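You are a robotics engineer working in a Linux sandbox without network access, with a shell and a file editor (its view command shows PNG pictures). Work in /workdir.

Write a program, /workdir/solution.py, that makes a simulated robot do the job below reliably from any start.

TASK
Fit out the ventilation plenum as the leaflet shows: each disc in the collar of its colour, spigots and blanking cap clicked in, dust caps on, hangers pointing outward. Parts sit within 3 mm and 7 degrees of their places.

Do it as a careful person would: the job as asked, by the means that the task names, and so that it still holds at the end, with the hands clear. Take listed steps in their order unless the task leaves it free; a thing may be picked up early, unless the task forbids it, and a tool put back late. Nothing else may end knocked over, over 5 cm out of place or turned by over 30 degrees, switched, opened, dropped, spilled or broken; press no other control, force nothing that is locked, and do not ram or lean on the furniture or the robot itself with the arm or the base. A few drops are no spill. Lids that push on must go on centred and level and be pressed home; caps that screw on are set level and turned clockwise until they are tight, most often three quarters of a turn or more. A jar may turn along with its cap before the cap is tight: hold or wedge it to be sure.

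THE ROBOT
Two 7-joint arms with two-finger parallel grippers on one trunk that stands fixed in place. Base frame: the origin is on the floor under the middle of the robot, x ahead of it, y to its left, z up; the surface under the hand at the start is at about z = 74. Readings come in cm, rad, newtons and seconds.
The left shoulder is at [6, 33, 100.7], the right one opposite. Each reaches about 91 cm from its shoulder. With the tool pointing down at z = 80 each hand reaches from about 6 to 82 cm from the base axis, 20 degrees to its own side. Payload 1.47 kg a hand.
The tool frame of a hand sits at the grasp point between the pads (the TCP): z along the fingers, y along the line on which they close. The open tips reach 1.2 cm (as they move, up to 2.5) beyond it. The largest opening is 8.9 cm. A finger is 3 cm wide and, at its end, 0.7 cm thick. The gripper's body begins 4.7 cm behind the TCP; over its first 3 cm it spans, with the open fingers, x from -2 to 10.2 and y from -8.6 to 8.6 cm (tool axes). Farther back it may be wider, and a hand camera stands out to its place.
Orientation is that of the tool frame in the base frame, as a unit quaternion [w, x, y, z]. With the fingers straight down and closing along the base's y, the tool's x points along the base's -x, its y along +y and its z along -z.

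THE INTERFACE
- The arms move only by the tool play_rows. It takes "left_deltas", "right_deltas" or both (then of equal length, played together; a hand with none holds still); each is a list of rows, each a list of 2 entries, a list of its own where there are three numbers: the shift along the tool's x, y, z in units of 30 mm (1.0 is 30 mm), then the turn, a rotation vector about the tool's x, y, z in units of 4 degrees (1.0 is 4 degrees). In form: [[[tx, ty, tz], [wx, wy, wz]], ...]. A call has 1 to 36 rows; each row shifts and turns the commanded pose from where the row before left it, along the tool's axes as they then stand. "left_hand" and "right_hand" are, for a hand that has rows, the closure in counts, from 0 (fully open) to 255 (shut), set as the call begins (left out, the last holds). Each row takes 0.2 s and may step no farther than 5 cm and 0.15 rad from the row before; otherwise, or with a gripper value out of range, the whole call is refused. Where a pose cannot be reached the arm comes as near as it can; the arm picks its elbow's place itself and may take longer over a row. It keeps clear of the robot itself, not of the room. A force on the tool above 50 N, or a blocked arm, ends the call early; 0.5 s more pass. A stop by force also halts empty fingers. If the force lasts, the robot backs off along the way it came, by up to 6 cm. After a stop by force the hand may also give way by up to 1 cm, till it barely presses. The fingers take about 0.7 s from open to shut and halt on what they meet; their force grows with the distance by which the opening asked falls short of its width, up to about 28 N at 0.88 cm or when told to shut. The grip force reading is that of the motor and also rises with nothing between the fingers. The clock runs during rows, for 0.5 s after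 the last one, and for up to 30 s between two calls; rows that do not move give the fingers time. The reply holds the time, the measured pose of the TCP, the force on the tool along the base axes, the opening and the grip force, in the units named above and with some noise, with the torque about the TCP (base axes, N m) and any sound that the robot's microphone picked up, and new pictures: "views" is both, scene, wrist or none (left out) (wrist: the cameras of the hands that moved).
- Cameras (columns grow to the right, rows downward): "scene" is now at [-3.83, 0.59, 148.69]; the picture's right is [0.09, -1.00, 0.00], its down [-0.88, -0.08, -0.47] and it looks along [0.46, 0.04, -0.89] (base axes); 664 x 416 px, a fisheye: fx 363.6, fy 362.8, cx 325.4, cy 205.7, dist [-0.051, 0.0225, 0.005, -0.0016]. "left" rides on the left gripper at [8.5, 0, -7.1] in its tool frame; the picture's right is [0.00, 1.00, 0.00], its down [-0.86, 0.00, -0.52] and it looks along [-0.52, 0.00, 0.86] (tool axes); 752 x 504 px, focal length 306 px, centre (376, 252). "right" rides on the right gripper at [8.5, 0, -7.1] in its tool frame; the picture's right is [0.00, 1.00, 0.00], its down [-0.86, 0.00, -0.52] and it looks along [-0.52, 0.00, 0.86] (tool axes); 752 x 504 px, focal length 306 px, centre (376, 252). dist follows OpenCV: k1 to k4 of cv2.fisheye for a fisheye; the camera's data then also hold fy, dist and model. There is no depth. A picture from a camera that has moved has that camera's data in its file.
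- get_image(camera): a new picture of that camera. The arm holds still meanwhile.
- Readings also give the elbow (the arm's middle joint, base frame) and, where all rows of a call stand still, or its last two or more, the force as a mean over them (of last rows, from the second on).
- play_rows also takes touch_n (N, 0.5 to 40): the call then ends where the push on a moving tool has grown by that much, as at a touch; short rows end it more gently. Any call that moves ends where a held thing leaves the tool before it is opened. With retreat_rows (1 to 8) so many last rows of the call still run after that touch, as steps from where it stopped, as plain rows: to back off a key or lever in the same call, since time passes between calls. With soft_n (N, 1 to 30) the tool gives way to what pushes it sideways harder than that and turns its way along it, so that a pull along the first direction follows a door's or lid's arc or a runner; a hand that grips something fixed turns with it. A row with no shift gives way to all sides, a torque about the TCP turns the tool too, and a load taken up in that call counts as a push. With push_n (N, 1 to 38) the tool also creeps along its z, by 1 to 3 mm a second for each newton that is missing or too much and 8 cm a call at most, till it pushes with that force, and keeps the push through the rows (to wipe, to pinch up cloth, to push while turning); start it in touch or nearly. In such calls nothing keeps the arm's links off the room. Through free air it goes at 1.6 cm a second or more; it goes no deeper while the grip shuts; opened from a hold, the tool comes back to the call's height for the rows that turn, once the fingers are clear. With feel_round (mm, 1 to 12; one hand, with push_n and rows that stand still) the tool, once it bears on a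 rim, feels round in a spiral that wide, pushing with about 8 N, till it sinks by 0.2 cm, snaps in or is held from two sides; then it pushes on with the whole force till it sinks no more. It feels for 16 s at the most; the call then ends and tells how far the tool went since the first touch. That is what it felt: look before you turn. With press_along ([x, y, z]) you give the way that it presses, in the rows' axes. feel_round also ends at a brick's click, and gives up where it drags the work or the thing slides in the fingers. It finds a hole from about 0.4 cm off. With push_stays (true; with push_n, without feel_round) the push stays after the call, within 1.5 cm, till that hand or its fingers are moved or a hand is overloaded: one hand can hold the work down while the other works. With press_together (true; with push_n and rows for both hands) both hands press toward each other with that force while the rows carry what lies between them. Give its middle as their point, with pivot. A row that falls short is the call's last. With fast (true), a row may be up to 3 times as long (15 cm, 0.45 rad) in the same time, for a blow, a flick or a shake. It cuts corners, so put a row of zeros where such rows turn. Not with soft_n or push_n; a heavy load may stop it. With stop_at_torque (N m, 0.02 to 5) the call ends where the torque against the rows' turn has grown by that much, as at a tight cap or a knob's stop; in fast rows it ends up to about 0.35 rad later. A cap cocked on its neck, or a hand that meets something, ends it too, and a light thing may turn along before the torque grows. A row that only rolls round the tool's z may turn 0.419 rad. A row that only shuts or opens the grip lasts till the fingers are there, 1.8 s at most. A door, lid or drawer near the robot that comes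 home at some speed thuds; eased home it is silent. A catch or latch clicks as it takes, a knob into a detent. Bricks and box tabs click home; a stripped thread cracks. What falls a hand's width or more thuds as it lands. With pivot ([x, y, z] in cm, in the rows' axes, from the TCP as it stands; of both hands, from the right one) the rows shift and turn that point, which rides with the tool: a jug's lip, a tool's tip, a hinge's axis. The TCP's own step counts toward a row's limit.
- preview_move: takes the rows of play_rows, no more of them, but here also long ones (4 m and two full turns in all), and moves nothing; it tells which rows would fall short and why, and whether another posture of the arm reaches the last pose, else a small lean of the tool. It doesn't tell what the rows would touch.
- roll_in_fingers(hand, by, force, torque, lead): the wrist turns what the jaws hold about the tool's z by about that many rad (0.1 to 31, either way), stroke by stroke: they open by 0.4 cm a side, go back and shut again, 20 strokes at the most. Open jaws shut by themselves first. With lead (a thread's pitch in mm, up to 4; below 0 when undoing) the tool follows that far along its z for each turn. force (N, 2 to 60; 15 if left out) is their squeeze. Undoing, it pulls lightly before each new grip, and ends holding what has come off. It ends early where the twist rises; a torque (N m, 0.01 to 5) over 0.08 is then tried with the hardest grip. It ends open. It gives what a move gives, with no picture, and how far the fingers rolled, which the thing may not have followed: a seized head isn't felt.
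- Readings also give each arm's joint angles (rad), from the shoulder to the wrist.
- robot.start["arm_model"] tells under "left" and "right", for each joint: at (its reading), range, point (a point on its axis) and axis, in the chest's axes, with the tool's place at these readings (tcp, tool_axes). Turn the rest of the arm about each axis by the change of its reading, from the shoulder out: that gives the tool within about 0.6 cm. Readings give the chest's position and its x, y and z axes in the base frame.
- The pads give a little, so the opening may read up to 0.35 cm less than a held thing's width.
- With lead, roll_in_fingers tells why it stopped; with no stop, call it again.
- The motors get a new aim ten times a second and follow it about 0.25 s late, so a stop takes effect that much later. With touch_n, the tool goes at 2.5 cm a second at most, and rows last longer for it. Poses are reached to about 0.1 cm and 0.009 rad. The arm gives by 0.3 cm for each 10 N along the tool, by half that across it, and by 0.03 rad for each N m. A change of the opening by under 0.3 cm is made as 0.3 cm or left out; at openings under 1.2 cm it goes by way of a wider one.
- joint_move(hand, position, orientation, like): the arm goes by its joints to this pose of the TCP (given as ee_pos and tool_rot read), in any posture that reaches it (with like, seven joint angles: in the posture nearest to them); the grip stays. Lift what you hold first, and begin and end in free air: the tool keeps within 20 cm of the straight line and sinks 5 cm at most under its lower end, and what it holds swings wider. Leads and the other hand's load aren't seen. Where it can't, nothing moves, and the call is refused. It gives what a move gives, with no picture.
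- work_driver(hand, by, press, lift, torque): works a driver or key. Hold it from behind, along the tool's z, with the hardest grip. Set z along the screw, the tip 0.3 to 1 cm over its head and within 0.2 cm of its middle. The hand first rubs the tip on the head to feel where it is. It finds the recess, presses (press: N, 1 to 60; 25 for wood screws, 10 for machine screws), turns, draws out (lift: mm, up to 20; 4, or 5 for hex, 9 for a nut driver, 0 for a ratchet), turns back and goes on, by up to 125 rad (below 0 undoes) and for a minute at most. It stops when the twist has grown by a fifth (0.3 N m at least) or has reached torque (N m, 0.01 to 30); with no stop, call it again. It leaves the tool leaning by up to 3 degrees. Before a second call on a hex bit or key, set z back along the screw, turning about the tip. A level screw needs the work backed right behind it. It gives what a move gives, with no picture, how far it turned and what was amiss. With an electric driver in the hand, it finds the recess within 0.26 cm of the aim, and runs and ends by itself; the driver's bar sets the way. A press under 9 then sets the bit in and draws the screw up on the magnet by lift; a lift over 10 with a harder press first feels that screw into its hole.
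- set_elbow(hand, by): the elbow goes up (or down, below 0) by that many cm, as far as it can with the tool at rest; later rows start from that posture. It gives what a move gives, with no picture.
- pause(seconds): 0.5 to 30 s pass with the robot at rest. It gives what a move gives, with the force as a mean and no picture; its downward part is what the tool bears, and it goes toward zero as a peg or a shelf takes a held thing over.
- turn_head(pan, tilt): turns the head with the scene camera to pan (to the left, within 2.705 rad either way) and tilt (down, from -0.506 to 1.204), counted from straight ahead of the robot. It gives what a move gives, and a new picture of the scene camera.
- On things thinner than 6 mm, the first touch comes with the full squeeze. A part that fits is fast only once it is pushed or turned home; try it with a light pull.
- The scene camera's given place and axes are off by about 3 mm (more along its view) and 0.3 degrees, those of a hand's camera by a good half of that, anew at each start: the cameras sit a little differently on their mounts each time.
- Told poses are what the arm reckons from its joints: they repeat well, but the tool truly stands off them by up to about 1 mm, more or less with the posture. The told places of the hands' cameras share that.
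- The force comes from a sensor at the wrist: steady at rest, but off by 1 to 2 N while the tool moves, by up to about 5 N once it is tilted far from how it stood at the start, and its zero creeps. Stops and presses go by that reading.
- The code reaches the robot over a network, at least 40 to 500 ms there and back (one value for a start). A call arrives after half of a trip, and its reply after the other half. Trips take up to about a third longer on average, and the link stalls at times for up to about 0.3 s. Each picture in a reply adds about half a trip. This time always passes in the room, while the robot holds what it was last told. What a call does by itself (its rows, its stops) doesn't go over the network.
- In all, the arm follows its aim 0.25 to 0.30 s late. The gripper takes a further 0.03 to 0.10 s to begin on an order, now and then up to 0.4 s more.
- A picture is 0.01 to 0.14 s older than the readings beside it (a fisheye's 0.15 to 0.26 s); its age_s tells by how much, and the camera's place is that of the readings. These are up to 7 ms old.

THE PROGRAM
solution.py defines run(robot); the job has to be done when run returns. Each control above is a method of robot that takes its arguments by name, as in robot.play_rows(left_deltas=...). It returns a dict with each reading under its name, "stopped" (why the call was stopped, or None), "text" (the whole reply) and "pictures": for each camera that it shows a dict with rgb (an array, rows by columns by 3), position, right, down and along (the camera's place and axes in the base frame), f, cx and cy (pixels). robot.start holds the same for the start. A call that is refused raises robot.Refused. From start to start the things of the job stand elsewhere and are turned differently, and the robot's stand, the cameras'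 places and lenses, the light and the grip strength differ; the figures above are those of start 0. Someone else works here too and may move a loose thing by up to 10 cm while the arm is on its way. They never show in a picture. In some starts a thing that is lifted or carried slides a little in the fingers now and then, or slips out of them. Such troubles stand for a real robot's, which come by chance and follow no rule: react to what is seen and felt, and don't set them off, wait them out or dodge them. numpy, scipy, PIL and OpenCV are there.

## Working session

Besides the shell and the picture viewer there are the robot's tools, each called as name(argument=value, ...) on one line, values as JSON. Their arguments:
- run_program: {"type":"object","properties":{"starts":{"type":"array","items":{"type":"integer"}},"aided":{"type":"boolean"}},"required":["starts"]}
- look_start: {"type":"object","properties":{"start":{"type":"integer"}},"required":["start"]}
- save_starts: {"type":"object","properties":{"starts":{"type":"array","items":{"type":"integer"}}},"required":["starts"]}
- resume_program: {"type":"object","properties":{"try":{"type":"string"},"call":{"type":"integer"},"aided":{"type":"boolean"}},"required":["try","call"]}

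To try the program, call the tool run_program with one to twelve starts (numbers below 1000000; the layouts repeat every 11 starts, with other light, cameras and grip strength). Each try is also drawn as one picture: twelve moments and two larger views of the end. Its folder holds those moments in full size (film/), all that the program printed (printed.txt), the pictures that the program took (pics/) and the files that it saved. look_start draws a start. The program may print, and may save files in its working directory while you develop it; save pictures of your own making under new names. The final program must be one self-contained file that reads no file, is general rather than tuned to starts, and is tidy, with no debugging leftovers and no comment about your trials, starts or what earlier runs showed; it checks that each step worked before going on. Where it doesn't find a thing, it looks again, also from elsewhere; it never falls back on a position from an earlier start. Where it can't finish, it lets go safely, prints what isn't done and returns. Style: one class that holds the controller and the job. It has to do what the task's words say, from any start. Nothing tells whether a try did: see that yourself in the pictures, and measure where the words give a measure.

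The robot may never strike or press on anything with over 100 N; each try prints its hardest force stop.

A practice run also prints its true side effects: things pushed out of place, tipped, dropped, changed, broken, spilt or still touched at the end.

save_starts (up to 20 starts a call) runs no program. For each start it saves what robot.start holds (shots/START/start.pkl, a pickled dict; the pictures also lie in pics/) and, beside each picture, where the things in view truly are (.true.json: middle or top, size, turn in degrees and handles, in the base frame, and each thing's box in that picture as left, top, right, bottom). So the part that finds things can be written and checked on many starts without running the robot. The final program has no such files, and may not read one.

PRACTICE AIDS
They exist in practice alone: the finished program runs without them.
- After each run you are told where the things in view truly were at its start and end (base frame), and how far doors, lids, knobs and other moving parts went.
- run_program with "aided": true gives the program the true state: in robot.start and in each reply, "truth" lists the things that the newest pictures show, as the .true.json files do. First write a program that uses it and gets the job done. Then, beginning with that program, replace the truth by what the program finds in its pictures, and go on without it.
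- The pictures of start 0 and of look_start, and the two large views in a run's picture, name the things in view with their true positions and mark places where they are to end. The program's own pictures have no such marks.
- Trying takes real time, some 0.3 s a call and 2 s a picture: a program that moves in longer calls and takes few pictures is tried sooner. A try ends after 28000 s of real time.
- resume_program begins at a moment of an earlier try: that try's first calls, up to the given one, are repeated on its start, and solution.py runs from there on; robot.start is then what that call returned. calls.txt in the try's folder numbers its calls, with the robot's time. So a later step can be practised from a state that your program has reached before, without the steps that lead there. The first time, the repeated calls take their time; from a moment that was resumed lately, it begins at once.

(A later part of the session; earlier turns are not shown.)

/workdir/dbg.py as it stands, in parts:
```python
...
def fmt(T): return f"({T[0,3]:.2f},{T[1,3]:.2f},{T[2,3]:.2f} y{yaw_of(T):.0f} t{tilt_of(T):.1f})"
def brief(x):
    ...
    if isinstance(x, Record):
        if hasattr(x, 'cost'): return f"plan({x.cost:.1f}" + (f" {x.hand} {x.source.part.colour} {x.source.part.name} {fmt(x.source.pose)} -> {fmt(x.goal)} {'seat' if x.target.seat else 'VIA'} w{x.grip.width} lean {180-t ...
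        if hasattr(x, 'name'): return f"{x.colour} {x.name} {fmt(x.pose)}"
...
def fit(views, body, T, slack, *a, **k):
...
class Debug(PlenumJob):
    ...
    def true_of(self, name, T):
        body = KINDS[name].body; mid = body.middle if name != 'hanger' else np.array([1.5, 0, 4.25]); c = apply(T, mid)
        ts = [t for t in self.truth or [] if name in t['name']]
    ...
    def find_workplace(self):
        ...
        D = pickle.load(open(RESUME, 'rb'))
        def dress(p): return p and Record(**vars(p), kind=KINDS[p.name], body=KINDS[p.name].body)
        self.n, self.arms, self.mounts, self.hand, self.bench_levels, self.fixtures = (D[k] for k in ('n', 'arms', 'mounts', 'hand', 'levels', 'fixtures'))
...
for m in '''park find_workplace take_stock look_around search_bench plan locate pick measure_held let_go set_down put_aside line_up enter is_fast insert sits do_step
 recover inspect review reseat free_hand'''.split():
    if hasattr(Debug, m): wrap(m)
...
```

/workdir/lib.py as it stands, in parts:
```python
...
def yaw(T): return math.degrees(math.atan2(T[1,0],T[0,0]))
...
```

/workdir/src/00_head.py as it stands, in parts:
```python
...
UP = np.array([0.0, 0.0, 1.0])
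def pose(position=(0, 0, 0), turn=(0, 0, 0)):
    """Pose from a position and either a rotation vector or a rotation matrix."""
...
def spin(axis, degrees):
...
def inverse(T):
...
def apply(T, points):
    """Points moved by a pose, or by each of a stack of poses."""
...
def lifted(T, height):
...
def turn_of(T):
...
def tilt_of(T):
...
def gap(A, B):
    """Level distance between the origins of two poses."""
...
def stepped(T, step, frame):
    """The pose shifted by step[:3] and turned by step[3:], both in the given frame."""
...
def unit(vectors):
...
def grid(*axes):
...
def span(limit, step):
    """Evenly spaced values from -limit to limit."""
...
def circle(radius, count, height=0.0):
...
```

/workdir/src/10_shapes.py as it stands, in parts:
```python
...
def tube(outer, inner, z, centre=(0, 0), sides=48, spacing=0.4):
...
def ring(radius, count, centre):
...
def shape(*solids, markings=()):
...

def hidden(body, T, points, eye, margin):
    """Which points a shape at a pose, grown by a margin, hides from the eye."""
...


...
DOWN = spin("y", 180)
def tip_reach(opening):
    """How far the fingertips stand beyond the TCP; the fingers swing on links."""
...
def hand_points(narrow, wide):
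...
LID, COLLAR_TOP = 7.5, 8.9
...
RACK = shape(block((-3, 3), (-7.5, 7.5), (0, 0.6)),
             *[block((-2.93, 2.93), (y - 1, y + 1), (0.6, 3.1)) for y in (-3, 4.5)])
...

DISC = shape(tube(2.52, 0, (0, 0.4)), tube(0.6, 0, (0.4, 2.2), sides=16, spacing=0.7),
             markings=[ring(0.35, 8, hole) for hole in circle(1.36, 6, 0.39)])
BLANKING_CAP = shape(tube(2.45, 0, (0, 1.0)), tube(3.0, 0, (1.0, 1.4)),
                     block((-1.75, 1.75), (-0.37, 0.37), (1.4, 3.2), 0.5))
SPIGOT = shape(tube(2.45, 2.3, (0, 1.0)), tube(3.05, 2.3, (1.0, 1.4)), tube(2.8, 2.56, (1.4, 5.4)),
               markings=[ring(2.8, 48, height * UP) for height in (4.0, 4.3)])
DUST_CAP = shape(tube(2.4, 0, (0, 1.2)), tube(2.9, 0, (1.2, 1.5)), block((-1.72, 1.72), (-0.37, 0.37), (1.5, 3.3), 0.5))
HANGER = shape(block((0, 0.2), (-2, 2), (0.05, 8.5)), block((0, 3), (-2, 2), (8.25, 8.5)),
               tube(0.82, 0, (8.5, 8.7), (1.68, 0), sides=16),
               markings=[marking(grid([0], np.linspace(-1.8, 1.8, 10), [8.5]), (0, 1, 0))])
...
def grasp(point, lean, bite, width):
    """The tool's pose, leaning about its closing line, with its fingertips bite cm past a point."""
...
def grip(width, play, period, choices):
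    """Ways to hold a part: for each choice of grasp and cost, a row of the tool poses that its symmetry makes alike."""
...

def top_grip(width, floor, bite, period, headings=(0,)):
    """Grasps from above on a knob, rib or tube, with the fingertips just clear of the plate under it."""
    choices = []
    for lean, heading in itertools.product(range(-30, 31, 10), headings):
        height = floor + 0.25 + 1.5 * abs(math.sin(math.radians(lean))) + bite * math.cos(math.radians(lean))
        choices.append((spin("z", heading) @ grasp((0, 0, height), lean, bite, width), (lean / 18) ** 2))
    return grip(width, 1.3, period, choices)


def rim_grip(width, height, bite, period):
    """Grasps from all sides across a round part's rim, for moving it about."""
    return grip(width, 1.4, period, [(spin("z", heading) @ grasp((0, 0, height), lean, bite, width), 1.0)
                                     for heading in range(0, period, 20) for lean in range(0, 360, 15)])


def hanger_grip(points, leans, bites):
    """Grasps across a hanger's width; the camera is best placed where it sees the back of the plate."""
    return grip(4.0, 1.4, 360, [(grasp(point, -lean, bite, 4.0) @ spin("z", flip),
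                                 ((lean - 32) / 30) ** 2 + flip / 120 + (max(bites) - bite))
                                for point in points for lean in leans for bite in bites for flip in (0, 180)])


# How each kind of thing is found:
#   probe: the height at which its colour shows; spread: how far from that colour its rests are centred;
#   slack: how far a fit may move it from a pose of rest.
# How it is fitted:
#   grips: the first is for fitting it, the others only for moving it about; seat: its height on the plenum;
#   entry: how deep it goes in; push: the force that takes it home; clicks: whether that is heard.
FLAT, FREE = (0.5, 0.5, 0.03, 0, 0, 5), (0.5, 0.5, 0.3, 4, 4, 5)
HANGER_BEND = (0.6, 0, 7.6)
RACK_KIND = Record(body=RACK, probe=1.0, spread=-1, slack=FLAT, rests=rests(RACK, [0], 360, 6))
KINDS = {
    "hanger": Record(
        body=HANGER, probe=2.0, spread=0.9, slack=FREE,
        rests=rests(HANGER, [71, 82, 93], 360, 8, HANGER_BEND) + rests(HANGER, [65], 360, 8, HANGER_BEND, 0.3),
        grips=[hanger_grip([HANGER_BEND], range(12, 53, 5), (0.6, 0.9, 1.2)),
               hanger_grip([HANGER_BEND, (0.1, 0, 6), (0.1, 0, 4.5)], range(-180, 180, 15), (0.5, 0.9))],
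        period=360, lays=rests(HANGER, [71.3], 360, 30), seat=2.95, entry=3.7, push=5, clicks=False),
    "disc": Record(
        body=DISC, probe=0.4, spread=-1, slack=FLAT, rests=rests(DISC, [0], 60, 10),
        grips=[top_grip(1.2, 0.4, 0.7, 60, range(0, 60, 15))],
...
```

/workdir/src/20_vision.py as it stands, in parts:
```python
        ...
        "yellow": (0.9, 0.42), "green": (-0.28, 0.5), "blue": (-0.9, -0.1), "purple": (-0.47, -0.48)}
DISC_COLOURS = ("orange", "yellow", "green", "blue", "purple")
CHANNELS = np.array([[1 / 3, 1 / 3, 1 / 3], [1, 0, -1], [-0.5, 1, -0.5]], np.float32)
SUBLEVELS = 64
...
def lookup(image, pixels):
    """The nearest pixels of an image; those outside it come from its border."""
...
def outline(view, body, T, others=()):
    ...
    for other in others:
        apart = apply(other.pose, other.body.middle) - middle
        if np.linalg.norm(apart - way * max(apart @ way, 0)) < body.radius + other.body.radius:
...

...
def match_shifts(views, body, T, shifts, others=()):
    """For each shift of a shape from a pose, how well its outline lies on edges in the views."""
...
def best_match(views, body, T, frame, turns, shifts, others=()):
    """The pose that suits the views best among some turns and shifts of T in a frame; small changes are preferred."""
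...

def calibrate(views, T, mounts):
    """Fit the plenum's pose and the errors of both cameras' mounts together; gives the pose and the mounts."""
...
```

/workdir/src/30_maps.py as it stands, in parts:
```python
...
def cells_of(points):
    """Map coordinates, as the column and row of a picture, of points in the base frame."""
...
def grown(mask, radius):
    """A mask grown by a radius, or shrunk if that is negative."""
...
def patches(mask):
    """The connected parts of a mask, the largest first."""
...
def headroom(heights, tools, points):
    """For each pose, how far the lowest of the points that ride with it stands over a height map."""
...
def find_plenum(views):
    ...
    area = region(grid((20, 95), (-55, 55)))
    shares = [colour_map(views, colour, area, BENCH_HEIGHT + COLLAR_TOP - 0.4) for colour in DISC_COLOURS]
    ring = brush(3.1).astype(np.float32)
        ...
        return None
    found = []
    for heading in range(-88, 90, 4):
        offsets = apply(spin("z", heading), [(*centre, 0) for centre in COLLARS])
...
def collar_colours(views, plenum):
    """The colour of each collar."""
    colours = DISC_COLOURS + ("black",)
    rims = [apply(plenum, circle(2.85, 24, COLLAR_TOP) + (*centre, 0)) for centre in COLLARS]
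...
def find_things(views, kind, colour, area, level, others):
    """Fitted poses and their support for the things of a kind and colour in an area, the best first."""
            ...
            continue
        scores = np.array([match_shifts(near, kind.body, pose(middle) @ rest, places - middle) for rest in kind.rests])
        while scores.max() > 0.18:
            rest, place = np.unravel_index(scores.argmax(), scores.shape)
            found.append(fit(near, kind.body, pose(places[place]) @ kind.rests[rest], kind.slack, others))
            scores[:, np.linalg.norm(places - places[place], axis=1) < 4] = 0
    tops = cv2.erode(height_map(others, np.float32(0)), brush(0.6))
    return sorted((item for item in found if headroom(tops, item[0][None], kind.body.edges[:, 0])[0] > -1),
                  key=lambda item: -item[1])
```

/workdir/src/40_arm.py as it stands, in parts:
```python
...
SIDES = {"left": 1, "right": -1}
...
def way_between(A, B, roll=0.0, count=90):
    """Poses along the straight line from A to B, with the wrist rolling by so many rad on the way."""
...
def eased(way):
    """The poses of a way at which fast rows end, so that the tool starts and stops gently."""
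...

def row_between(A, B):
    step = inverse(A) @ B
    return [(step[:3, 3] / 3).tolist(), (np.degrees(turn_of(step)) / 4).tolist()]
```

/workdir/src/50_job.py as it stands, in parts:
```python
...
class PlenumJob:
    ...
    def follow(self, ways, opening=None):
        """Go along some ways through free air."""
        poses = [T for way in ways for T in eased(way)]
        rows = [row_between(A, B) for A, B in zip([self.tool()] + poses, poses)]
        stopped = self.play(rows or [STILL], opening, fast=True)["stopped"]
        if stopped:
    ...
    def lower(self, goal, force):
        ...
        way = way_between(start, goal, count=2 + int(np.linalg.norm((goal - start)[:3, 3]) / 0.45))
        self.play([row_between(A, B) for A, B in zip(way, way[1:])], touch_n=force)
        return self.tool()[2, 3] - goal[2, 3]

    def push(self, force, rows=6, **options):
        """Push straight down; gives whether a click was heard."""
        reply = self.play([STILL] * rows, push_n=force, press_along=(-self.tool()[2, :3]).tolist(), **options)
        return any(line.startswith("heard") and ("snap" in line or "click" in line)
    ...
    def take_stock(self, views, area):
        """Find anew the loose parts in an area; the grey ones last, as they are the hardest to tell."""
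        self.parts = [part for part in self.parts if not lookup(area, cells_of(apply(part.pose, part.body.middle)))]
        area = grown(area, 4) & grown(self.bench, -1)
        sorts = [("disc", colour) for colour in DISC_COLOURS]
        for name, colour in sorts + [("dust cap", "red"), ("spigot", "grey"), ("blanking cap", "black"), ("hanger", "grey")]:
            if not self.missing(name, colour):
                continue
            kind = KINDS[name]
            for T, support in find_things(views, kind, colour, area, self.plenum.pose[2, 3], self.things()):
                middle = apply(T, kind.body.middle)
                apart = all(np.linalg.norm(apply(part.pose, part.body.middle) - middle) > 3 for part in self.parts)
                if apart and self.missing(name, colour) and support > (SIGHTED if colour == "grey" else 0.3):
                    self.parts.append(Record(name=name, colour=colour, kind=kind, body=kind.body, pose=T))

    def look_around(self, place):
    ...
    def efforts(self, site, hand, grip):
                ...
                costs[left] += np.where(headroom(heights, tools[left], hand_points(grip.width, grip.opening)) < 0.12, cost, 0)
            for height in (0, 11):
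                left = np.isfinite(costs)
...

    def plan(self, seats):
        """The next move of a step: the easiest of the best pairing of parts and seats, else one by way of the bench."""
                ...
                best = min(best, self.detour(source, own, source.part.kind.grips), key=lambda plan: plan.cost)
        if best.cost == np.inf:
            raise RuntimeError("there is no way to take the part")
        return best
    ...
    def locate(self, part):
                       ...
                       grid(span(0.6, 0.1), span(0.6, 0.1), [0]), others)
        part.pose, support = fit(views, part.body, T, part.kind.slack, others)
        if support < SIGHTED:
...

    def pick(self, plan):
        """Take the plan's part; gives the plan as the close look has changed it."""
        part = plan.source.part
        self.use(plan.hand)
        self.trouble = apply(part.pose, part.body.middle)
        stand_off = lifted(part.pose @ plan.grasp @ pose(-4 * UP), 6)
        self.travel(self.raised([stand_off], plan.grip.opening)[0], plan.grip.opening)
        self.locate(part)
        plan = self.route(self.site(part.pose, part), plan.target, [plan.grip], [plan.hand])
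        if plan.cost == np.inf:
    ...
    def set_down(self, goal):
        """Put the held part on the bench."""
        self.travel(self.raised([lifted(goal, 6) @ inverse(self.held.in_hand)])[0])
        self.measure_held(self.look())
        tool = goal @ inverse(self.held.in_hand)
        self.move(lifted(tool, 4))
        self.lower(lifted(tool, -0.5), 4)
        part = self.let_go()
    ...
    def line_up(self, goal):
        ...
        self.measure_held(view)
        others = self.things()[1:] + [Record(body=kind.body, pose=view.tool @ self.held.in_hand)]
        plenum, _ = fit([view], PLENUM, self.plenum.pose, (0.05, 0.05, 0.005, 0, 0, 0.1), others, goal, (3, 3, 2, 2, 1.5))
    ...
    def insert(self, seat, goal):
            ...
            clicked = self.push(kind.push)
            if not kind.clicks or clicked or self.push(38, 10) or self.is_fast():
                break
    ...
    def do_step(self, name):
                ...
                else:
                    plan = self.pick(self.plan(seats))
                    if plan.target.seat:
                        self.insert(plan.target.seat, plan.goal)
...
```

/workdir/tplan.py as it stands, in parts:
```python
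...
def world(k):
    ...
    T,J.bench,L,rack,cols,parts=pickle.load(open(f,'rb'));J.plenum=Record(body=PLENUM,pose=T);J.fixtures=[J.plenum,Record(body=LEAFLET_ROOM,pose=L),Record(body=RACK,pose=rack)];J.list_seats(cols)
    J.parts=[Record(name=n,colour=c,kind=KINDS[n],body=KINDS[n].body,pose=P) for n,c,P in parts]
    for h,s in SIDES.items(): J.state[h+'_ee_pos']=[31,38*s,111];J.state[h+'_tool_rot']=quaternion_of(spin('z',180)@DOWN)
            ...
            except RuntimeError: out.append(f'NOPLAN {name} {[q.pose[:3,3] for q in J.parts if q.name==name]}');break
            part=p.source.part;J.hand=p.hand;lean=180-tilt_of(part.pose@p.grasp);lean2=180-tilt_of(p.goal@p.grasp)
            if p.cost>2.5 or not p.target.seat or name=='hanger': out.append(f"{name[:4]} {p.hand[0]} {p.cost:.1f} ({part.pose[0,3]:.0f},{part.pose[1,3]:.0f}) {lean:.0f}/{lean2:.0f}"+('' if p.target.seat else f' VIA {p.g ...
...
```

View /workdir/v/a.png

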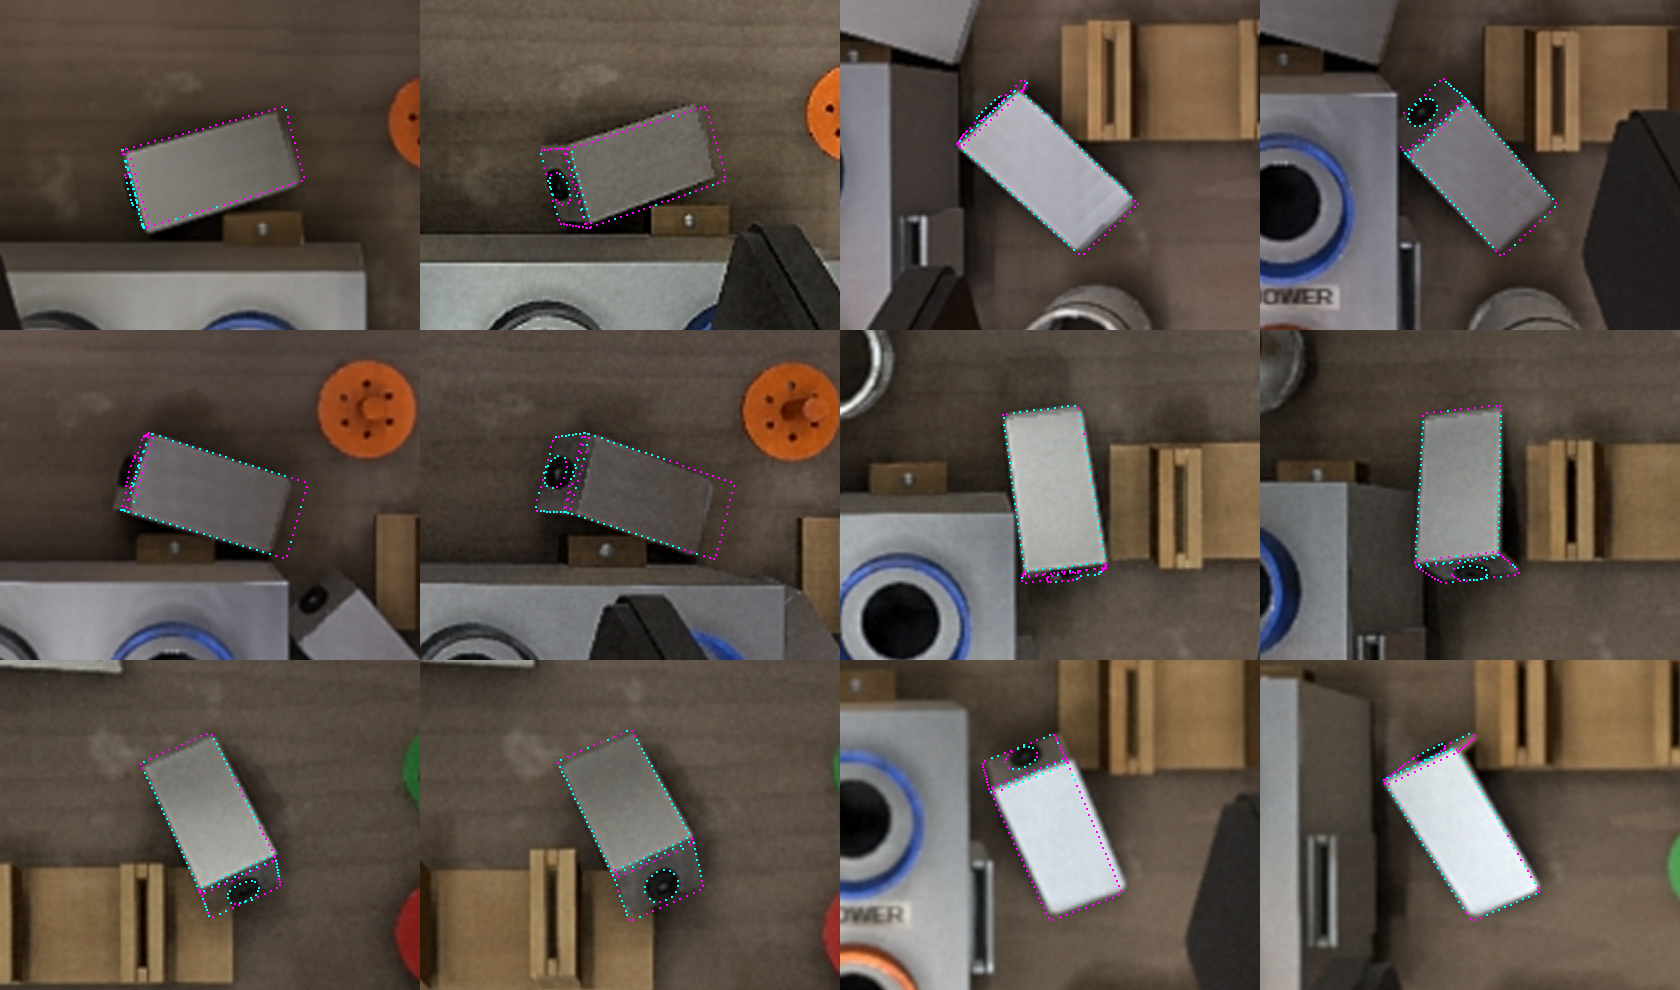

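```bash
cd /workdir && export OMP_NUM_THREADS=1 OPENBLAS_NUM_THREADS=1 && cp -r src src_v1 && python3 - <<'E'
import re
def sub(f,a,b,n=1):
    s=open(f).read();assert s.count(a)>=1,(f,a);open(f,'w').write(s.replace(a,b) if n==0 else s.replace(a,b,n))
f='src/10_shapes.py'
sub(f,'''DISC = shape(tube(2.52, 0, (0, 0.4)), tube(0.6, 0, (0.4, 2.2), sides=16, spacing=0.7),
             markings=[ring(0.35, 8, hole) for hole in circle(1.36, 6, 0.39)])
''','''HOLE_RADII = {"orange": 0.225, "purple": 0.29, "yellow": 0.355, "blue": 0.42, "green": 0.48}
DISCS = {colour: shape(tube(2.52, 0, (0, 0.4)), tube(0.6, 0, (0.4, 2.2), sides=16, spacing=0.7),
                       markings=[ring(radius, 8, hole) for hole in circle(1.36, 6, 0.39)])
         for colour, radius in HOLE_RADII.items()}
DISC = DISCS["yellow"]
''')
s=open(f).read();i=s.index('def top_grip');s=s[:i]+'''def top_grip(width, floor, bite, period, headings=(0,)):
    """Grasps from above on a knob, rib or tube, best with the fingertips just clear of the plate under it."""
    choices = []
    for lean, heading, spare in itertools.product(range(-30, 31, 10), headings, (0.25, 0.9)):
        height = floor + spare + 1.5 * abs(math.sin(math.radians(lean))) + bite * math.cos(math.radians(lean))
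        choices.append((spin("z", heading) @ grasp((0, 0, height), lean, bite, width),
                        (lean / 18) ** 2 + 4 * (spare - 0.25)))
    return grip(width, 1.3, period, choices)


def rim_grip(width, height, bite, period):
    """Grasps from all sides across a round part's rim, for moving it about."""
    return grip(width, 1.4, period, [(spin("z", heading) @ grasp((0, 0, height), lean, bite, width), 1.0)
                                     for heading in range(0, period, 20) for lean in range(0, 360, 15)])


def hanger_grip(points, leans, bites):
    """Grasps across a hanger's width; the camera is best placed where it sees the back of the plate."""
    return grip(4.0, 1.4, 360, [(grasp(point, -lean, bite, 4.0) @ spin("z", flip),
                                 ((lean - 32) / 30) ** 2 + flip / 120 + (max(bites) - bite))
                                for point in points for lean in leans for bite in bites for flip in (0, 180)])


def straddle(opening):
    """Ways to set one fingertip on a lying hanger's plate and one on its flange, so as to drag it."""
    choices = []
    for slope, lean, aside in itertools.product((12, 19, 27, 35), (-16, -8, 0, 8, 16), (-0.8, 0, 0.8)):
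        tips = pose((0, aside, 8.7)) @ spin("y", slope - 90) @ pose((-opening / 2, 0, 0))
        tips = tips @ pose(UP * 1.5 * abs(math.sin(math.radians(lean)))) @ spin("x", lean) @ DOWN
        choices += [(tips @ spin("z", flip) @ pose(-tip_reach(opening) * UP),
                     ((slope - 23) / 12) ** 2 + (lean / 10) ** 2 + abs(aside)) for flip in (90, -90)]
    return grip(opening, 0, 360, choices)


# How each kind of thing is found:
#   bodies: its shape in each colour; probe: the height at which that colour shows;
#   rests: how it may lie, the usual way first; spread: how far from its colour these are centred.
# How it is fitted:
#   grips: the first is for fitting it, the others only for moving it about; lays: how it is put down;
#   seat: its height on the plenum; entry: how deep it goes in; push: the force that takes it home;
#   clicks: whether that is heard.
HANGER_BEND = (0.6, 0, 7.6)
STRADDLE = straddle(4.0)
RACK_KIND = Record(bodies={"wood": RACK}, probe=1.0, spread=-1, rests=rests(RACK, [0], 360, 6))
KINDS = {
    "hanger": Record(
        bodies={"grey": HANGER}, probe=2.0, spread=0.9,
        rests=rests(HANGER, [71.3, 82, 93], 360, 8, HANGER_BEND) + rests(HANGER, [65], 360, 8, HANGER_BEND, 0.3),
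        grips=[hanger_grip([HANGER_BEND], range(12, 53, 5), (0.6, 0.9, 1.2)),
               hanger_grip([(0.3, 0, 8.4), HANGER_BEND, (0.1, 0, 6), (0.1, 0, 4.5)], range(-180, 180, 15), (0.5, 0.9))],
        period=360, lays=rests(HANGER, [71.3], 360, 30), seat=2.95, entry=3.7, push=5, clicks=False),
    "disc": Record(
        bodies=DISCS, probe=0.4, spread=-1, rests=rests(DISC, [0], 60, 10),
        grips=[top_grip(1.2, 0.4, 0.7, 60, range(0, 60, 15))],
        period=60, lays=rests(DISC, [0], 1, 1), seat=LID, entry=1.4, push=6, clicks=False),
    "blanking cap": Record(
        bodies={"black": BLANKING_CAP}, probe=1.4, spread=-1, rests=rests(BLANKING_CAP, [0], 180, 10),
        grips=[top_grip(0.8, 1.4, 0.7, 180), rim_grip(6.0, 1.2, 0.4, 180)],
        period=180, lays=rests(BLANKING_CAP, [0], 180, 30), seat=LID + 0.4, entry=1.0, push=36, clicks=True),
    "spigot": Record(
        bodies={"grey": SPIGOT}, probe=2.5, spread=-1, rests=rests(SPIGOT, [0], 1, 1),
        grips=[top_grip(5.6, 1.4, 1.6, 15), rim_grip(5.6, 3.4, 1.0, 15)],
        period=15, lays=rests(SPIGOT, [0], 1, 1), seat=LID + 0.4, entry=1.0, push=36, clicks=True),
    "dust cap": Record(
        bodies={"red": DUST_CAP}, probe=1.5, spread=-1, rests=rests(DUST_CAP, [0], 180, 10),
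        grips=[top_grip(0.8, 1.5, 0.7, 180), rim_grip(5.8, 1.35, 0.4, 180)],
        period=180, lays=rests(DUST_CAP, [0], 180, 30), seat=LID + 4.6, entry=1.2, push=22, clicks=False),
}
'''
open(f,'w').write(s)
f='src/20_vision.py'
sub(f,'DISC_COLOURS = ("orange", "yellow", "green", "blue", "purple")\n','')
sub(f,'def calibrate(','''def laid_flat(kind, body, T, level):
    """The nearest pose in which a thing lies on the bench in its usual way."""
    up = T[:3, :3] @ kind.rests[0][2, :3]
    turn = unit(np.cross(up, UP)) * math.acos(np.clip(up[2], -1, 1))
    T = stepped(T, np.r_[0, 0, 0, turn], pose(apply(T, body.middle)))
    return lifted(T, level - apply(T, body.corners)[:, 2].min())


def settle(views, kind, body, T, level, others):
    """Fit a thing as lying flat on the bench, unless it clearly fits better propped up; gives pose and support."""
    free = fit(views, body, T, (0.5, 0.5, 0.3, 4, 4, 5), others)
    flat = laid_flat(kind, body, free[0], level)
    if np.abs(flat - free[0]).max() > 2:
        return free
    flat = best_match(views, body, flat, pose(apply(flat, body.middle)), grid([0], [0], span(4, 2)),
                      grid(span(0.6, 0.1), span(0.6, 0.1), [0]), others)
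    flat = fit(views, body, flat, (0.5, 0.5, 0.03, 0, 0, 5), others)
    return flat if flat[1] > free[1] - 0.08 else free


def calibrate(''')
f='src/30_maps.py'
sub(f,'for colour in DISC_COLOURS]','for colour in DISCS]')
sub(f,'colours = DISC_COLOURS + ("black",)','colours = [*DISCS, "black"]')
sub(f,'''    found = []
    for patch in patches(grown(grown(tinted, 2)''','''    body, found = kind.bodies[colour], []
    for patch in patches(grown(grown(tinted, 2)''')
sub(f,'match_shifts(near, kind.body,','match_shifts(near, body,')
sub(f,'fit(near, kind.body, pose(places[place]) @ kind.rests[rest], kind.slack, others)','settle(near, kind, body, pose(places[place]) @ kind.rests[rest], level, others)')
sub(f,'kind.body.edges[:, 0])[0]','body.edges[:, 0])[0]')
f='src/50_job.py'
sub(f,'''        sorts = [("disc", colour) for colour in DISC_COLOURS]
        for name, colour in sorts + [("dust cap", "red"), ("spigot", "grey"), ("blanking cap", "black"), ("hanger", "grey")]:
            if not self.missing(name, colour):
                continue
            kind = KINDS[name]
            for T, support in find_things(views, kind, colour, area, self.plenum.pose[2, 3], self.things()):
                middle = apply(T, kind.body.middle)
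                apart = all(np.linalg.norm(apply(part.pose, part.body.middle) - middle) > 3 for part in self.parts)
                if apart and self.missing(name, colour) and support > (SIGHTED if colour == "grey" else 0.3):
                    self.parts.append(Record(name=name, colour=colour, kind=kind, body=kind.body, pose=T))
''','''        for name in ("disc", "dust cap", "spigot", "blanking cap", "hanger"):
            kind = KINDS[name]
            for colour, body in kind.bodies.items():
                if not self.missing(name, colour):
                    continue
                for T, support in find_things(views, kind, colour, area, self.plenum.pose[2, 3], self.things()):
                    apart = all(np.linalg.norm(middle_of(part) - apply(T, body.middle)) > 3 for part in self.parts)
                    if apart and self.missing(name, colour) and support > (SIGHTED if colour == "grey" else 0.3):
                        self.parts.append(Record(name=name, colour=colour, kind=kind, body=body, pose=T))
''')
sub(f,'apply(part.pose, part.body.middle)','middle_of(part)',0)
sub('src/10_shapes.py','def hidden(','''def middle_of(thing):
    return apply(thing.pose, thing.body.middle)


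def hidden(''')
sub('src/20_vision.py','apply(other.pose, other.body.middle)','middle_of(other)')
sub(f,'fit(views, part.body, T, part.kind.slack, others)','settle(views, part.kind, part.body, T, self.plenum.pose[2, 3], others)')
sub(f,'Record(body=kind.body, pose=view.tool','Record(body=self.held.part.body, pose=view.tool')
sub(f,'for height in (0, 11):','for height in (0, 8):')
sub(f,'    def plan(self, seats):','''    def way_out(self, source):
        """The easiest drag that takes a hanger to where the fingers have room for it."""
        part, best = source.part, Record(cost=np.inf)
        flat = laid_flat(part.kind, part.body, part.pose, self.plenum.pose[2, 3])
        pivot = pose(apply(flat, HANGER_BEND))
        drags = grid(span(15, 1.5), span(15, 1.5), span(60, 20))
        lengths = np.linalg.norm(drags / (5, 5, 40), axis=1)
        for length, (x, y, turn) in zip(np.sort(lengths), drags[lengths.argsort()]):
            if length > best.cost:
                break
            way = way_between(pivot, pivot @ pose((x, y, 0)) @ spin("z", turn), count=13) @ inverse(pivot) @ flat
            outlines = apply(way, part.body.edges[:, 0])
            overlaps = (lookup(source.maps[0], cells_of(outlines)) > outlines[..., 2] + 0.1).sum(1)
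            if overlaps[-1] or overlaps.max() > overlaps[0] + 2:
                continue
            stops = [Record(pose=T, maps=source.maps, costs={}) for T in way[3::3]]
            for hand in SIDES:
                costs = self.efforts(source, hand, STRADDLE)[:, 0]
                for stop in stops:
                    if np.isfinite(costs).any():
                        costs = np.maximum(costs, self.efforts(stop, hand, STRADDLE)[:, 0])
                costs = costs + STRADDLE.costs + length
                if costs.min() < best.cost:
                    costs += 2 * min(self.efforts(stops[-1], taker, part.kind.grips[1]).min() for taker in SIDES)
                if costs.min() < best.cost:
                    best = Record(cost=costs.min(), hand=hand, grip=STRADDLE, grasp=STRADDLE.tools[costs.argmin(), 0],
                                  source=source, moves=way @ inverse(flat))
        return best

    def plan(self, seats):''')
sub(f,'''        if best.cost == np.inf:
            raise RuntimeError("there is no way to take the part")''','''        if best.cost > 8 and seats[0].name == "hanger":
            best = min([self.way_out(source) for source in sources] + [best], key=lambda plan: plan.cost)
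        if best.cost == np.inf:
            raise RuntimeError("there is no way to take the part")''')
sub(f,'''    def pick(self, plan):
        """Take the plan's part; gives the plan as the close look has changed it."""
        part = plan.source.part
        self.use(plan.hand)
        self.trouble = middle_of(part)
        stand_off = lifted(part.pose @ plan.grasp @ pose(-4 * UP), 6)
        self.travel(self.raised([stand_off], plan.grip.opening)[0], plan.grip.opening)
        self.locate(part)
''','''    def approach(self, plan):
        """Bring the plan's hand over its part, and measure that."""
        part = plan.source.part
        self.use(plan.hand)
        self.trouble = middle_of(part)
        stand_off = lifted(part.pose @ plan.grasp @ pose(-4 * UP), 6)
        self.travel(self.raised([stand_off], plan.grip.opening)[0], plan.grip.opening)
        self.locate(part)

    def drag(self, plan):
        """Press the fingertips on a hanger and slide it over the bench."""
        self.approach(plan)
        tool = plan.source.part.pose @ plan.grasp
        self.travel(lifted(tool, 5))
        if self.lower(lifted(tool, -1), 3) > 2:
            self.shunned.append(tool)
            raise RuntimeError("something is in the fingers' way")
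        self.push(5, [STILL] * 2 + rows_along(plan.moves @ self.tool()))
        self.trouble = apply(plan.moves[-1], self.trouble)
        self.move(lifted(self.tool(), 8))

    def pick(self, plan):
        """Take the plan's part; gives the plan as the close look has changed it."""
        part = plan.source.part
        self.approach(plan)
''')
sub(f,'''    def push(self, force, rows=6, **options):
        """Push straight down; gives whether a click was heard."""
        reply = self.play([STILL] * rows, push_n''','''    def push(self, force, rows=(STILL,) * 6, **options):
        """Push straight down; gives whether a click was heard."""
        reply = self.play(list(rows), push_n''')
sub(f,'self.push(38, 10)','self.push(38, [STILL] * 10)')
sub(f,'[row_between(A, B) for A, B in zip(way, way[1:])]','rows_along(way)',0)
sub(f,'''        poses = [T for way in ways for T in eased(way)]
        rows = [row_between(A, B) for A, B in zip([self.tool()] + poses, poses)]
''','''        rows = rows_along([self.tool()] + [T for way in ways for T in eased(way)])
''')
sub(f,'''                    plan = self.pick(self.plan(seats))
                    if plan.target.seat:''','''                    plan = self.plan(seats)
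                    if plan.grip is STRADDLE:
                        self.drag(plan)
                        continue
                    plan = self.pick(plan)
                    if plan.target.seat:''')
sub(f,'''        self.travel(self.raised([lifted(goal, 6) @ inverse(self.held.in_hand)])[0])
        self.measure_held(self.look())
        tool = goal @ inverse(self.held.in_hand)
        self.move(lifted(tool, 4))
        self.lower(lifted(tool, -0.5), 4)''','''        tool = goal @ inverse(self.held.in_hand)
        self.travel(lifted(tool, 4))
        self.lower(lifted(tool, -1), 4)''')
sub('src/40_arm.py','''def row_between(A, B):
    step = inverse(A) @ B
    return [(step[:3, 3] / 3).tolist(), (np.degrees(turn_of(step)) / 4).tolist()]''','''def rows_along(way):
    steps = [inverse(A) @ B for A, B in zip(way, way[1:])]
    return [[(step[:3, 3] / 3).tolist(), (np.degrees(turn_of(step)) / 4).tolist()] for step in steps]''')
# dev files
sub('tplan.py','body=KINDS[n].body','body=KINDS[n].bodies[c]')
sub('tplan.py','''            part=p.source.part;''','''            if p.grip is STRADDLE:
                part=p.source.part;m0=middle_of(part);part.pose=laid_flat(part.kind,part.body,p.moves[-1]@part.pose,74);J.hand=p.hand
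                out.append(f"DRAG {p.hand[0]} {p.cost:.1f} {m0[:2]}->{middle_of(part)[:2]} turn {yaw(p.moves[-1]):.0f} lean {180-tilt_of(part.pose@p.grasp):.0f} cpu {time.time()-t0:.0f}");continue
            part=p.source.part;''')
sub('dbg.py','body = KINDS[name].body;','body = list(KINDS[name].bodies.values())[0];')
sub('dbg.py','body=KINDS[p.name].body)','body=KINDS[p.name].bodies[p.colour])')
sub('dbg.py',"        if hasattr(x, 'cost'): return","        if hasattr(x, 'moves'): return f'drag({x.cost:.1f} {x.hand} {fmt(x.source.pose)} -> {fmt(x.moves[-1] @ x.source.pose)})'\n        if hasattr(x, 'cost'): return")
sub('dbg.py',' recover inspect',' drag recover inspect')
E
rm w*.pkl; (python3 tplan.py 0 1 2 3 4 5 > /tmp/a.txt 2>&1 &  python3 tplan.py 6 7 8 9 10 > /tmp/b.txt 2>&1; wait); cat /tmp/a.txt /tmp/b.txt
```

```text
0 18 rack 0.6760500252065729
0 6 s: hang r 1.9 (65,-18) 34/37 | hang l 5.0 (58,-0) 49/22
1 18 rack 0.6361970170134272
1 37 s: hang l 2.6 (61,-29) 34/37 | DRAG r 2.2 [ 70.62 -11.71]->[ 73.66 -12.11] turn 40 lean 0 cpu 30 | hang r 3.0 (77,-15) 11/11 VIA [ 51.   -23.38] w4.0 | hang r 1.5 (51,-23) 34/37
2 18 rack 0.6476003743834553
2 33 s: DRAG r 2.1 [ 70.43 -10.87]->[ 71.93 -14.21] turn -40 lean 0 cpu 20 | hang r 6.1 (68,-17) 4/4 VIA [47.01 11.69] w4.0 | hang r 1.4 (47,12) 34/37 | NOPLAN hanger [array([ 58.43, -22.47,  74.2 ])] | dust r 4.5 (44,-5) 20/20
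3 18 rack 0.6797313204974176
3 18 s: DRAG r 0.8 [ 76.83 -33.83]->[ 76.83 -36.83] turn -0 lean 8 cpu 6 | hang r 2.1 (81,-35) 26/26 VIA [51.01 -2.31] w4.0 | hang r 1.2 (51,-2) 34/37 | DRAG r 5.8 [ 71.85 -16.89]->[ 77.4  -18.73] turn -40 lean 10 cpu 12 | hang r 3.4 (81,-21) 11/11 VIA [51.01  2.31] w4.0 | hang l 1.6 (51,2) 34/37
4 18 rack 0.6435771771768565
4 6 s: hang r 1.4 (70,-31) 34/37 | hang l 2.7 (35,-27) 34/37
5 18 rack 0.6513482843069386
5 6 s: hang r 4.6 (63,-25) 24/47 | hang r 4.5 (51,-26) 24/47 | dust r 4.2 (56,-13) 30/30 | dust l 2.4 (58,31) 15/15 VIA [43. -7.] w5.8
6 18 rack 0.6188859411161693
6 16 s: hang l 4.0 (44,-23) 21/11 VIA [40.31 23.01] w4.0 | hang l 1.6 (40,23) 34/37 | DRAG r 1.6 [ 55.3  -14.77]->[ 52.82 -17.07] turn 20 lean 0 cpu 10 | hang r 5.8 (49,-20) 11/11 VIA [ 41.   -39.62] w4.0 | hang r 1.7 (41,-40) 34/37
7 18 rack 0.6432418126275159
7 9 s: hang l 4.0 (35,-21) 11/11 VIA [48.   22.38] w4.0 | hang l 1.5 (48,22) 34/37 | hang r 3.2 (63,-0) 11/11 VIA [60.   -5.38] w4.0 | hang r 1.2 (60,-5) 34/37
8 18 rack 0.6663976004326655
8 9 s: hang r 7.1 (77,5) 11/11 VIA [48.31 29.01] w4.0 | hang l 2.0 (48,29) 34/37 | hang l 6.3 (46,-32) 26/26 VIA [54.31 30.01] w4.0 | hang l 2.5 (54,30) 34/37
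9 18 rack 0.634609578735967
9 25 s: hang l 4.0 (40,-17) 11/11 VIA [44.   27.38] w4.0 | hang l 1.7 (44,27) 34/37 | DRAG l 1.4 [72.84  7.83]->[75.21  9.72] turn 20 lean 8 cpu 18 | hang l 3.5 (78,6) 11/11 VIA [ 47.62 -11.  ] w4.0 | hang l 1.5 (48,-11) 34/37 | spig r 4.2 (85,-14) 30/30
10 18 rack 0.4926161326048594
10 10 s: hang l 6.0 (71,-22) 50/26 VIA [50.31 18.01] w4.0 | hang l 1.4 (50,18) 34/37 | hang r 11.5 (72,-30) 10/34 VIA [ 58.   -17.38] w4.0 | hang r 1.4 (58,-17) 34/37 | disc r 4.4 (78,-1) 20/20
```

```bash
cd /workdir && export OMP_NUM_THREADS=1 OPENBLAS_NUM_THREADS=1 && cat > u5.py <<'E'
from tplan import *
J=world(2);hs=[p for p in J.parts if p.name=='hanger'];print([(p.pose[:3,3],yaw(p.pose),tilt_of(p.pose)) for p in hs])
part=min(hs,key=lambda p:p.pose[0,3]);J.parts=[p for p in J.parts if p.name!='hanger' or p is part]
S=J.site(part.pose,part);tools=part.pose@STRADDLE.tools[:,0];P=hand_points(4.0,4.0)
C=[(s,l,a,f) for s,l,a in itertools.product((12, 19, 27, 35), (-16, -8, 0, 8, 16), (-0.8, 0, 0.8)) for f in (90,-90)]
hr=headroom(S.maps[0],tools,P);rc={h:J.reach_costs(h,tools) for h in SIDES}
for i in np.argsort(-hr)[:25]:
    m=apply(tools[i],P);d=m[:,2]-lookup(S.maps[0],cells_of(m));print(C[i],round(hr[i],2),P[d.argmin()],m[d.argmin()],(d<.12).sum(),[round(rc[h][i],1) for h in SIDES])
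print([(p.name,p.pose[:2,3]) for p in J.parts if gap(p.pose,part.pose)<20],J.plenum.pose[:3,3],J.fixtures[2].pose[:3,3])
E
python3 u5.py
```

```text
[(array([ 58.43, -22.47,  74.2 ]), 42.23375983436253, 71.30000037753496), (array([ 69.02, -15.27,  74.19]), 72.24101934463347, 71.29999993850927)]
(19, 16, 0, -90) 2.98 [ 1.5  -2.75  2.4 ] [ 66.05 -17.49  76.98] 0 [np.float64(inf), np.float64(0.0)]
(19, 16, 0, 90) 2.98 [-1.5   2.75  2.4 ] [ 66.05 -17.49  76.98] 0 [np.float64(inf), np.float64(0.6)]
(12, 16, 0, -90) 2.43 [1.5  2.75 2.4 ] [ 62.01 -21.17  76.43] 0 [np.float64(inf), np.float64(0.0)]
(12, 16, 0, 90) 2.43 [-1.5  -2.75  2.4 ] [ 62.01 -21.17  76.43] 0 [np.float64(inf), np.float64(0.7)]
(35, 8, -0.8, 90) 2.04 [-1.6  -2.97  1.5 ] [ 62.86 -21.83  79.22] 0 [np.float64(inf), np.float64(0.5)]
(35, 8, -0.8, -90) 2.04 [1.6  2.97 1.5 ] [ 62.86 -21.83  79.22] 0 [np.float64(inf), np.float64(0.1)]
(35, 16, -0.8, 90) 1.82 [-1.6  -2.33  1.5 ] [ 63.37 -21.48  79.  ] 0 [np.float64(inf), np.float64(0.7)]
(35, 16, -0.8, -90) 1.82 [1.6  2.33 1.5 ] [ 63.37 -21.48  79.  ] 0 [np.float64(inf), np.float64(0.3)]
(27, 8, -0.8, 90) 1.29 [-1.6  -2.33  1.5 ] [ 63.14 -21.58  78.48] 0 [np.float64(inf), np.float64(0.4)]
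(27, 8, -0.8, -90) 1.29 [1.6  2.33 1.5 ] [ 63.14 -21.58  78.48] 0 [np.float64(inf), np.float64(0.0)]
(27, 16, -0.8, -90) 1.26 [1.6  2.33 1.5 ] [ 63.19 -21.64  78.44] 0 [np.float64(inf), np.float64(0.1)]
(27, 16, -0.8, 90) 1.26 [-1.6  -2.33  1.5 ] [ 63.19 -21.64  78.44] 0 [np.float64(inf), np.float64(0.5)]
(12, 8, 0, 90) 1.16 [ 1.   5.5 -2.6] [ 66.45 -14.79  82.66] 0 [np.float64(inf), np.float64(0.6)]
(12, 8, 0, -90) 1.16 [-1.  -5.5 -2.6] [ 66.45 -14.79  82.66] 0 [np.float64(inf), np.float64(0.0)]
(19, 8, -0.8, 90) 0.7 [-1.6 -2.   1.5] [ 63.26 -21.47  77.88] 0 [np.float64(inf), np.float64(0.5)]
(19, 8, -0.8, -90) 0.7 [1.6 2.  1.5] [ 63.26 -21.47  77.88] 0 [np.float64(inf), np.float64(0.0)]
(19, 16, -0.8, 90) 0.66 [-1.6 -2.   1.5] [ 63.31 -21.53  77.84] 0 [np.float64(inf), np.float64(0.6)]
(19, 16, -0.8, -90) 0.66 [1.6 2.  1.5] [ 63.31 -21.53  77.84] 0 [np.float64(inf), np.float64(0.0)]
(12, 0, -0.8, 90) 0.61 [-1.6  -2.    1.11] [ 63.09 -21.48  77.8 ] 0 [np.float64(inf), np.float64(0.5)]
(12, 0, -0.8, -90) 0.61 [1.6  2.   1.11] [ 63.09 -21.48  77.8 ] 0 [np.float64(inf), np.float64(0.0)]
(12, -8, -0.8, -90) 0.59 [-1.3  -4.4  -2.48] [ 65.09 -14.85  82.09] 0 [np.float64(inf), np.float64(0.0)]
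(19, 0, -0.8, 90) 0.47 [ 1.   5.5 -2.6] [ 67.01 -14.41  81.97] 0 [np.float64(inf), np.float64(0.4)]
(19, 0, -0.8, -90) 0.47 [-1.  -5.5 -2.6] [ 67.01 -14.41  81.97] 0 [np.float64(inf), np.float64(0.0)]
(12, 8, -0.8, -90) 0.21 [1.6 2.  1.5] [ 63.2  -21.53  77.39] 0 [np.float64(inf), np.float64(0.0)]
(12, 8, -0.8, 90) 0.21 [-1.6 -2.   1.5] [ 63.2  -21.53  77.39] 0 [np.float64(inf), np.float64(0.6)]
[('disc', array([ 74.75, -19.55])), ('disc', array([ 55.88, -41.59])), ('dust cap', array([ 49.13, -32.28])), ('spigot', array([ 65.95, -40.81])), ('spigot', array([ 52.73, -21.87])), ('hanger', array([ 58.43, -22.47]))] [57.48 -1.08 74.  ] [ 66.22 -27.53  74.08]
```

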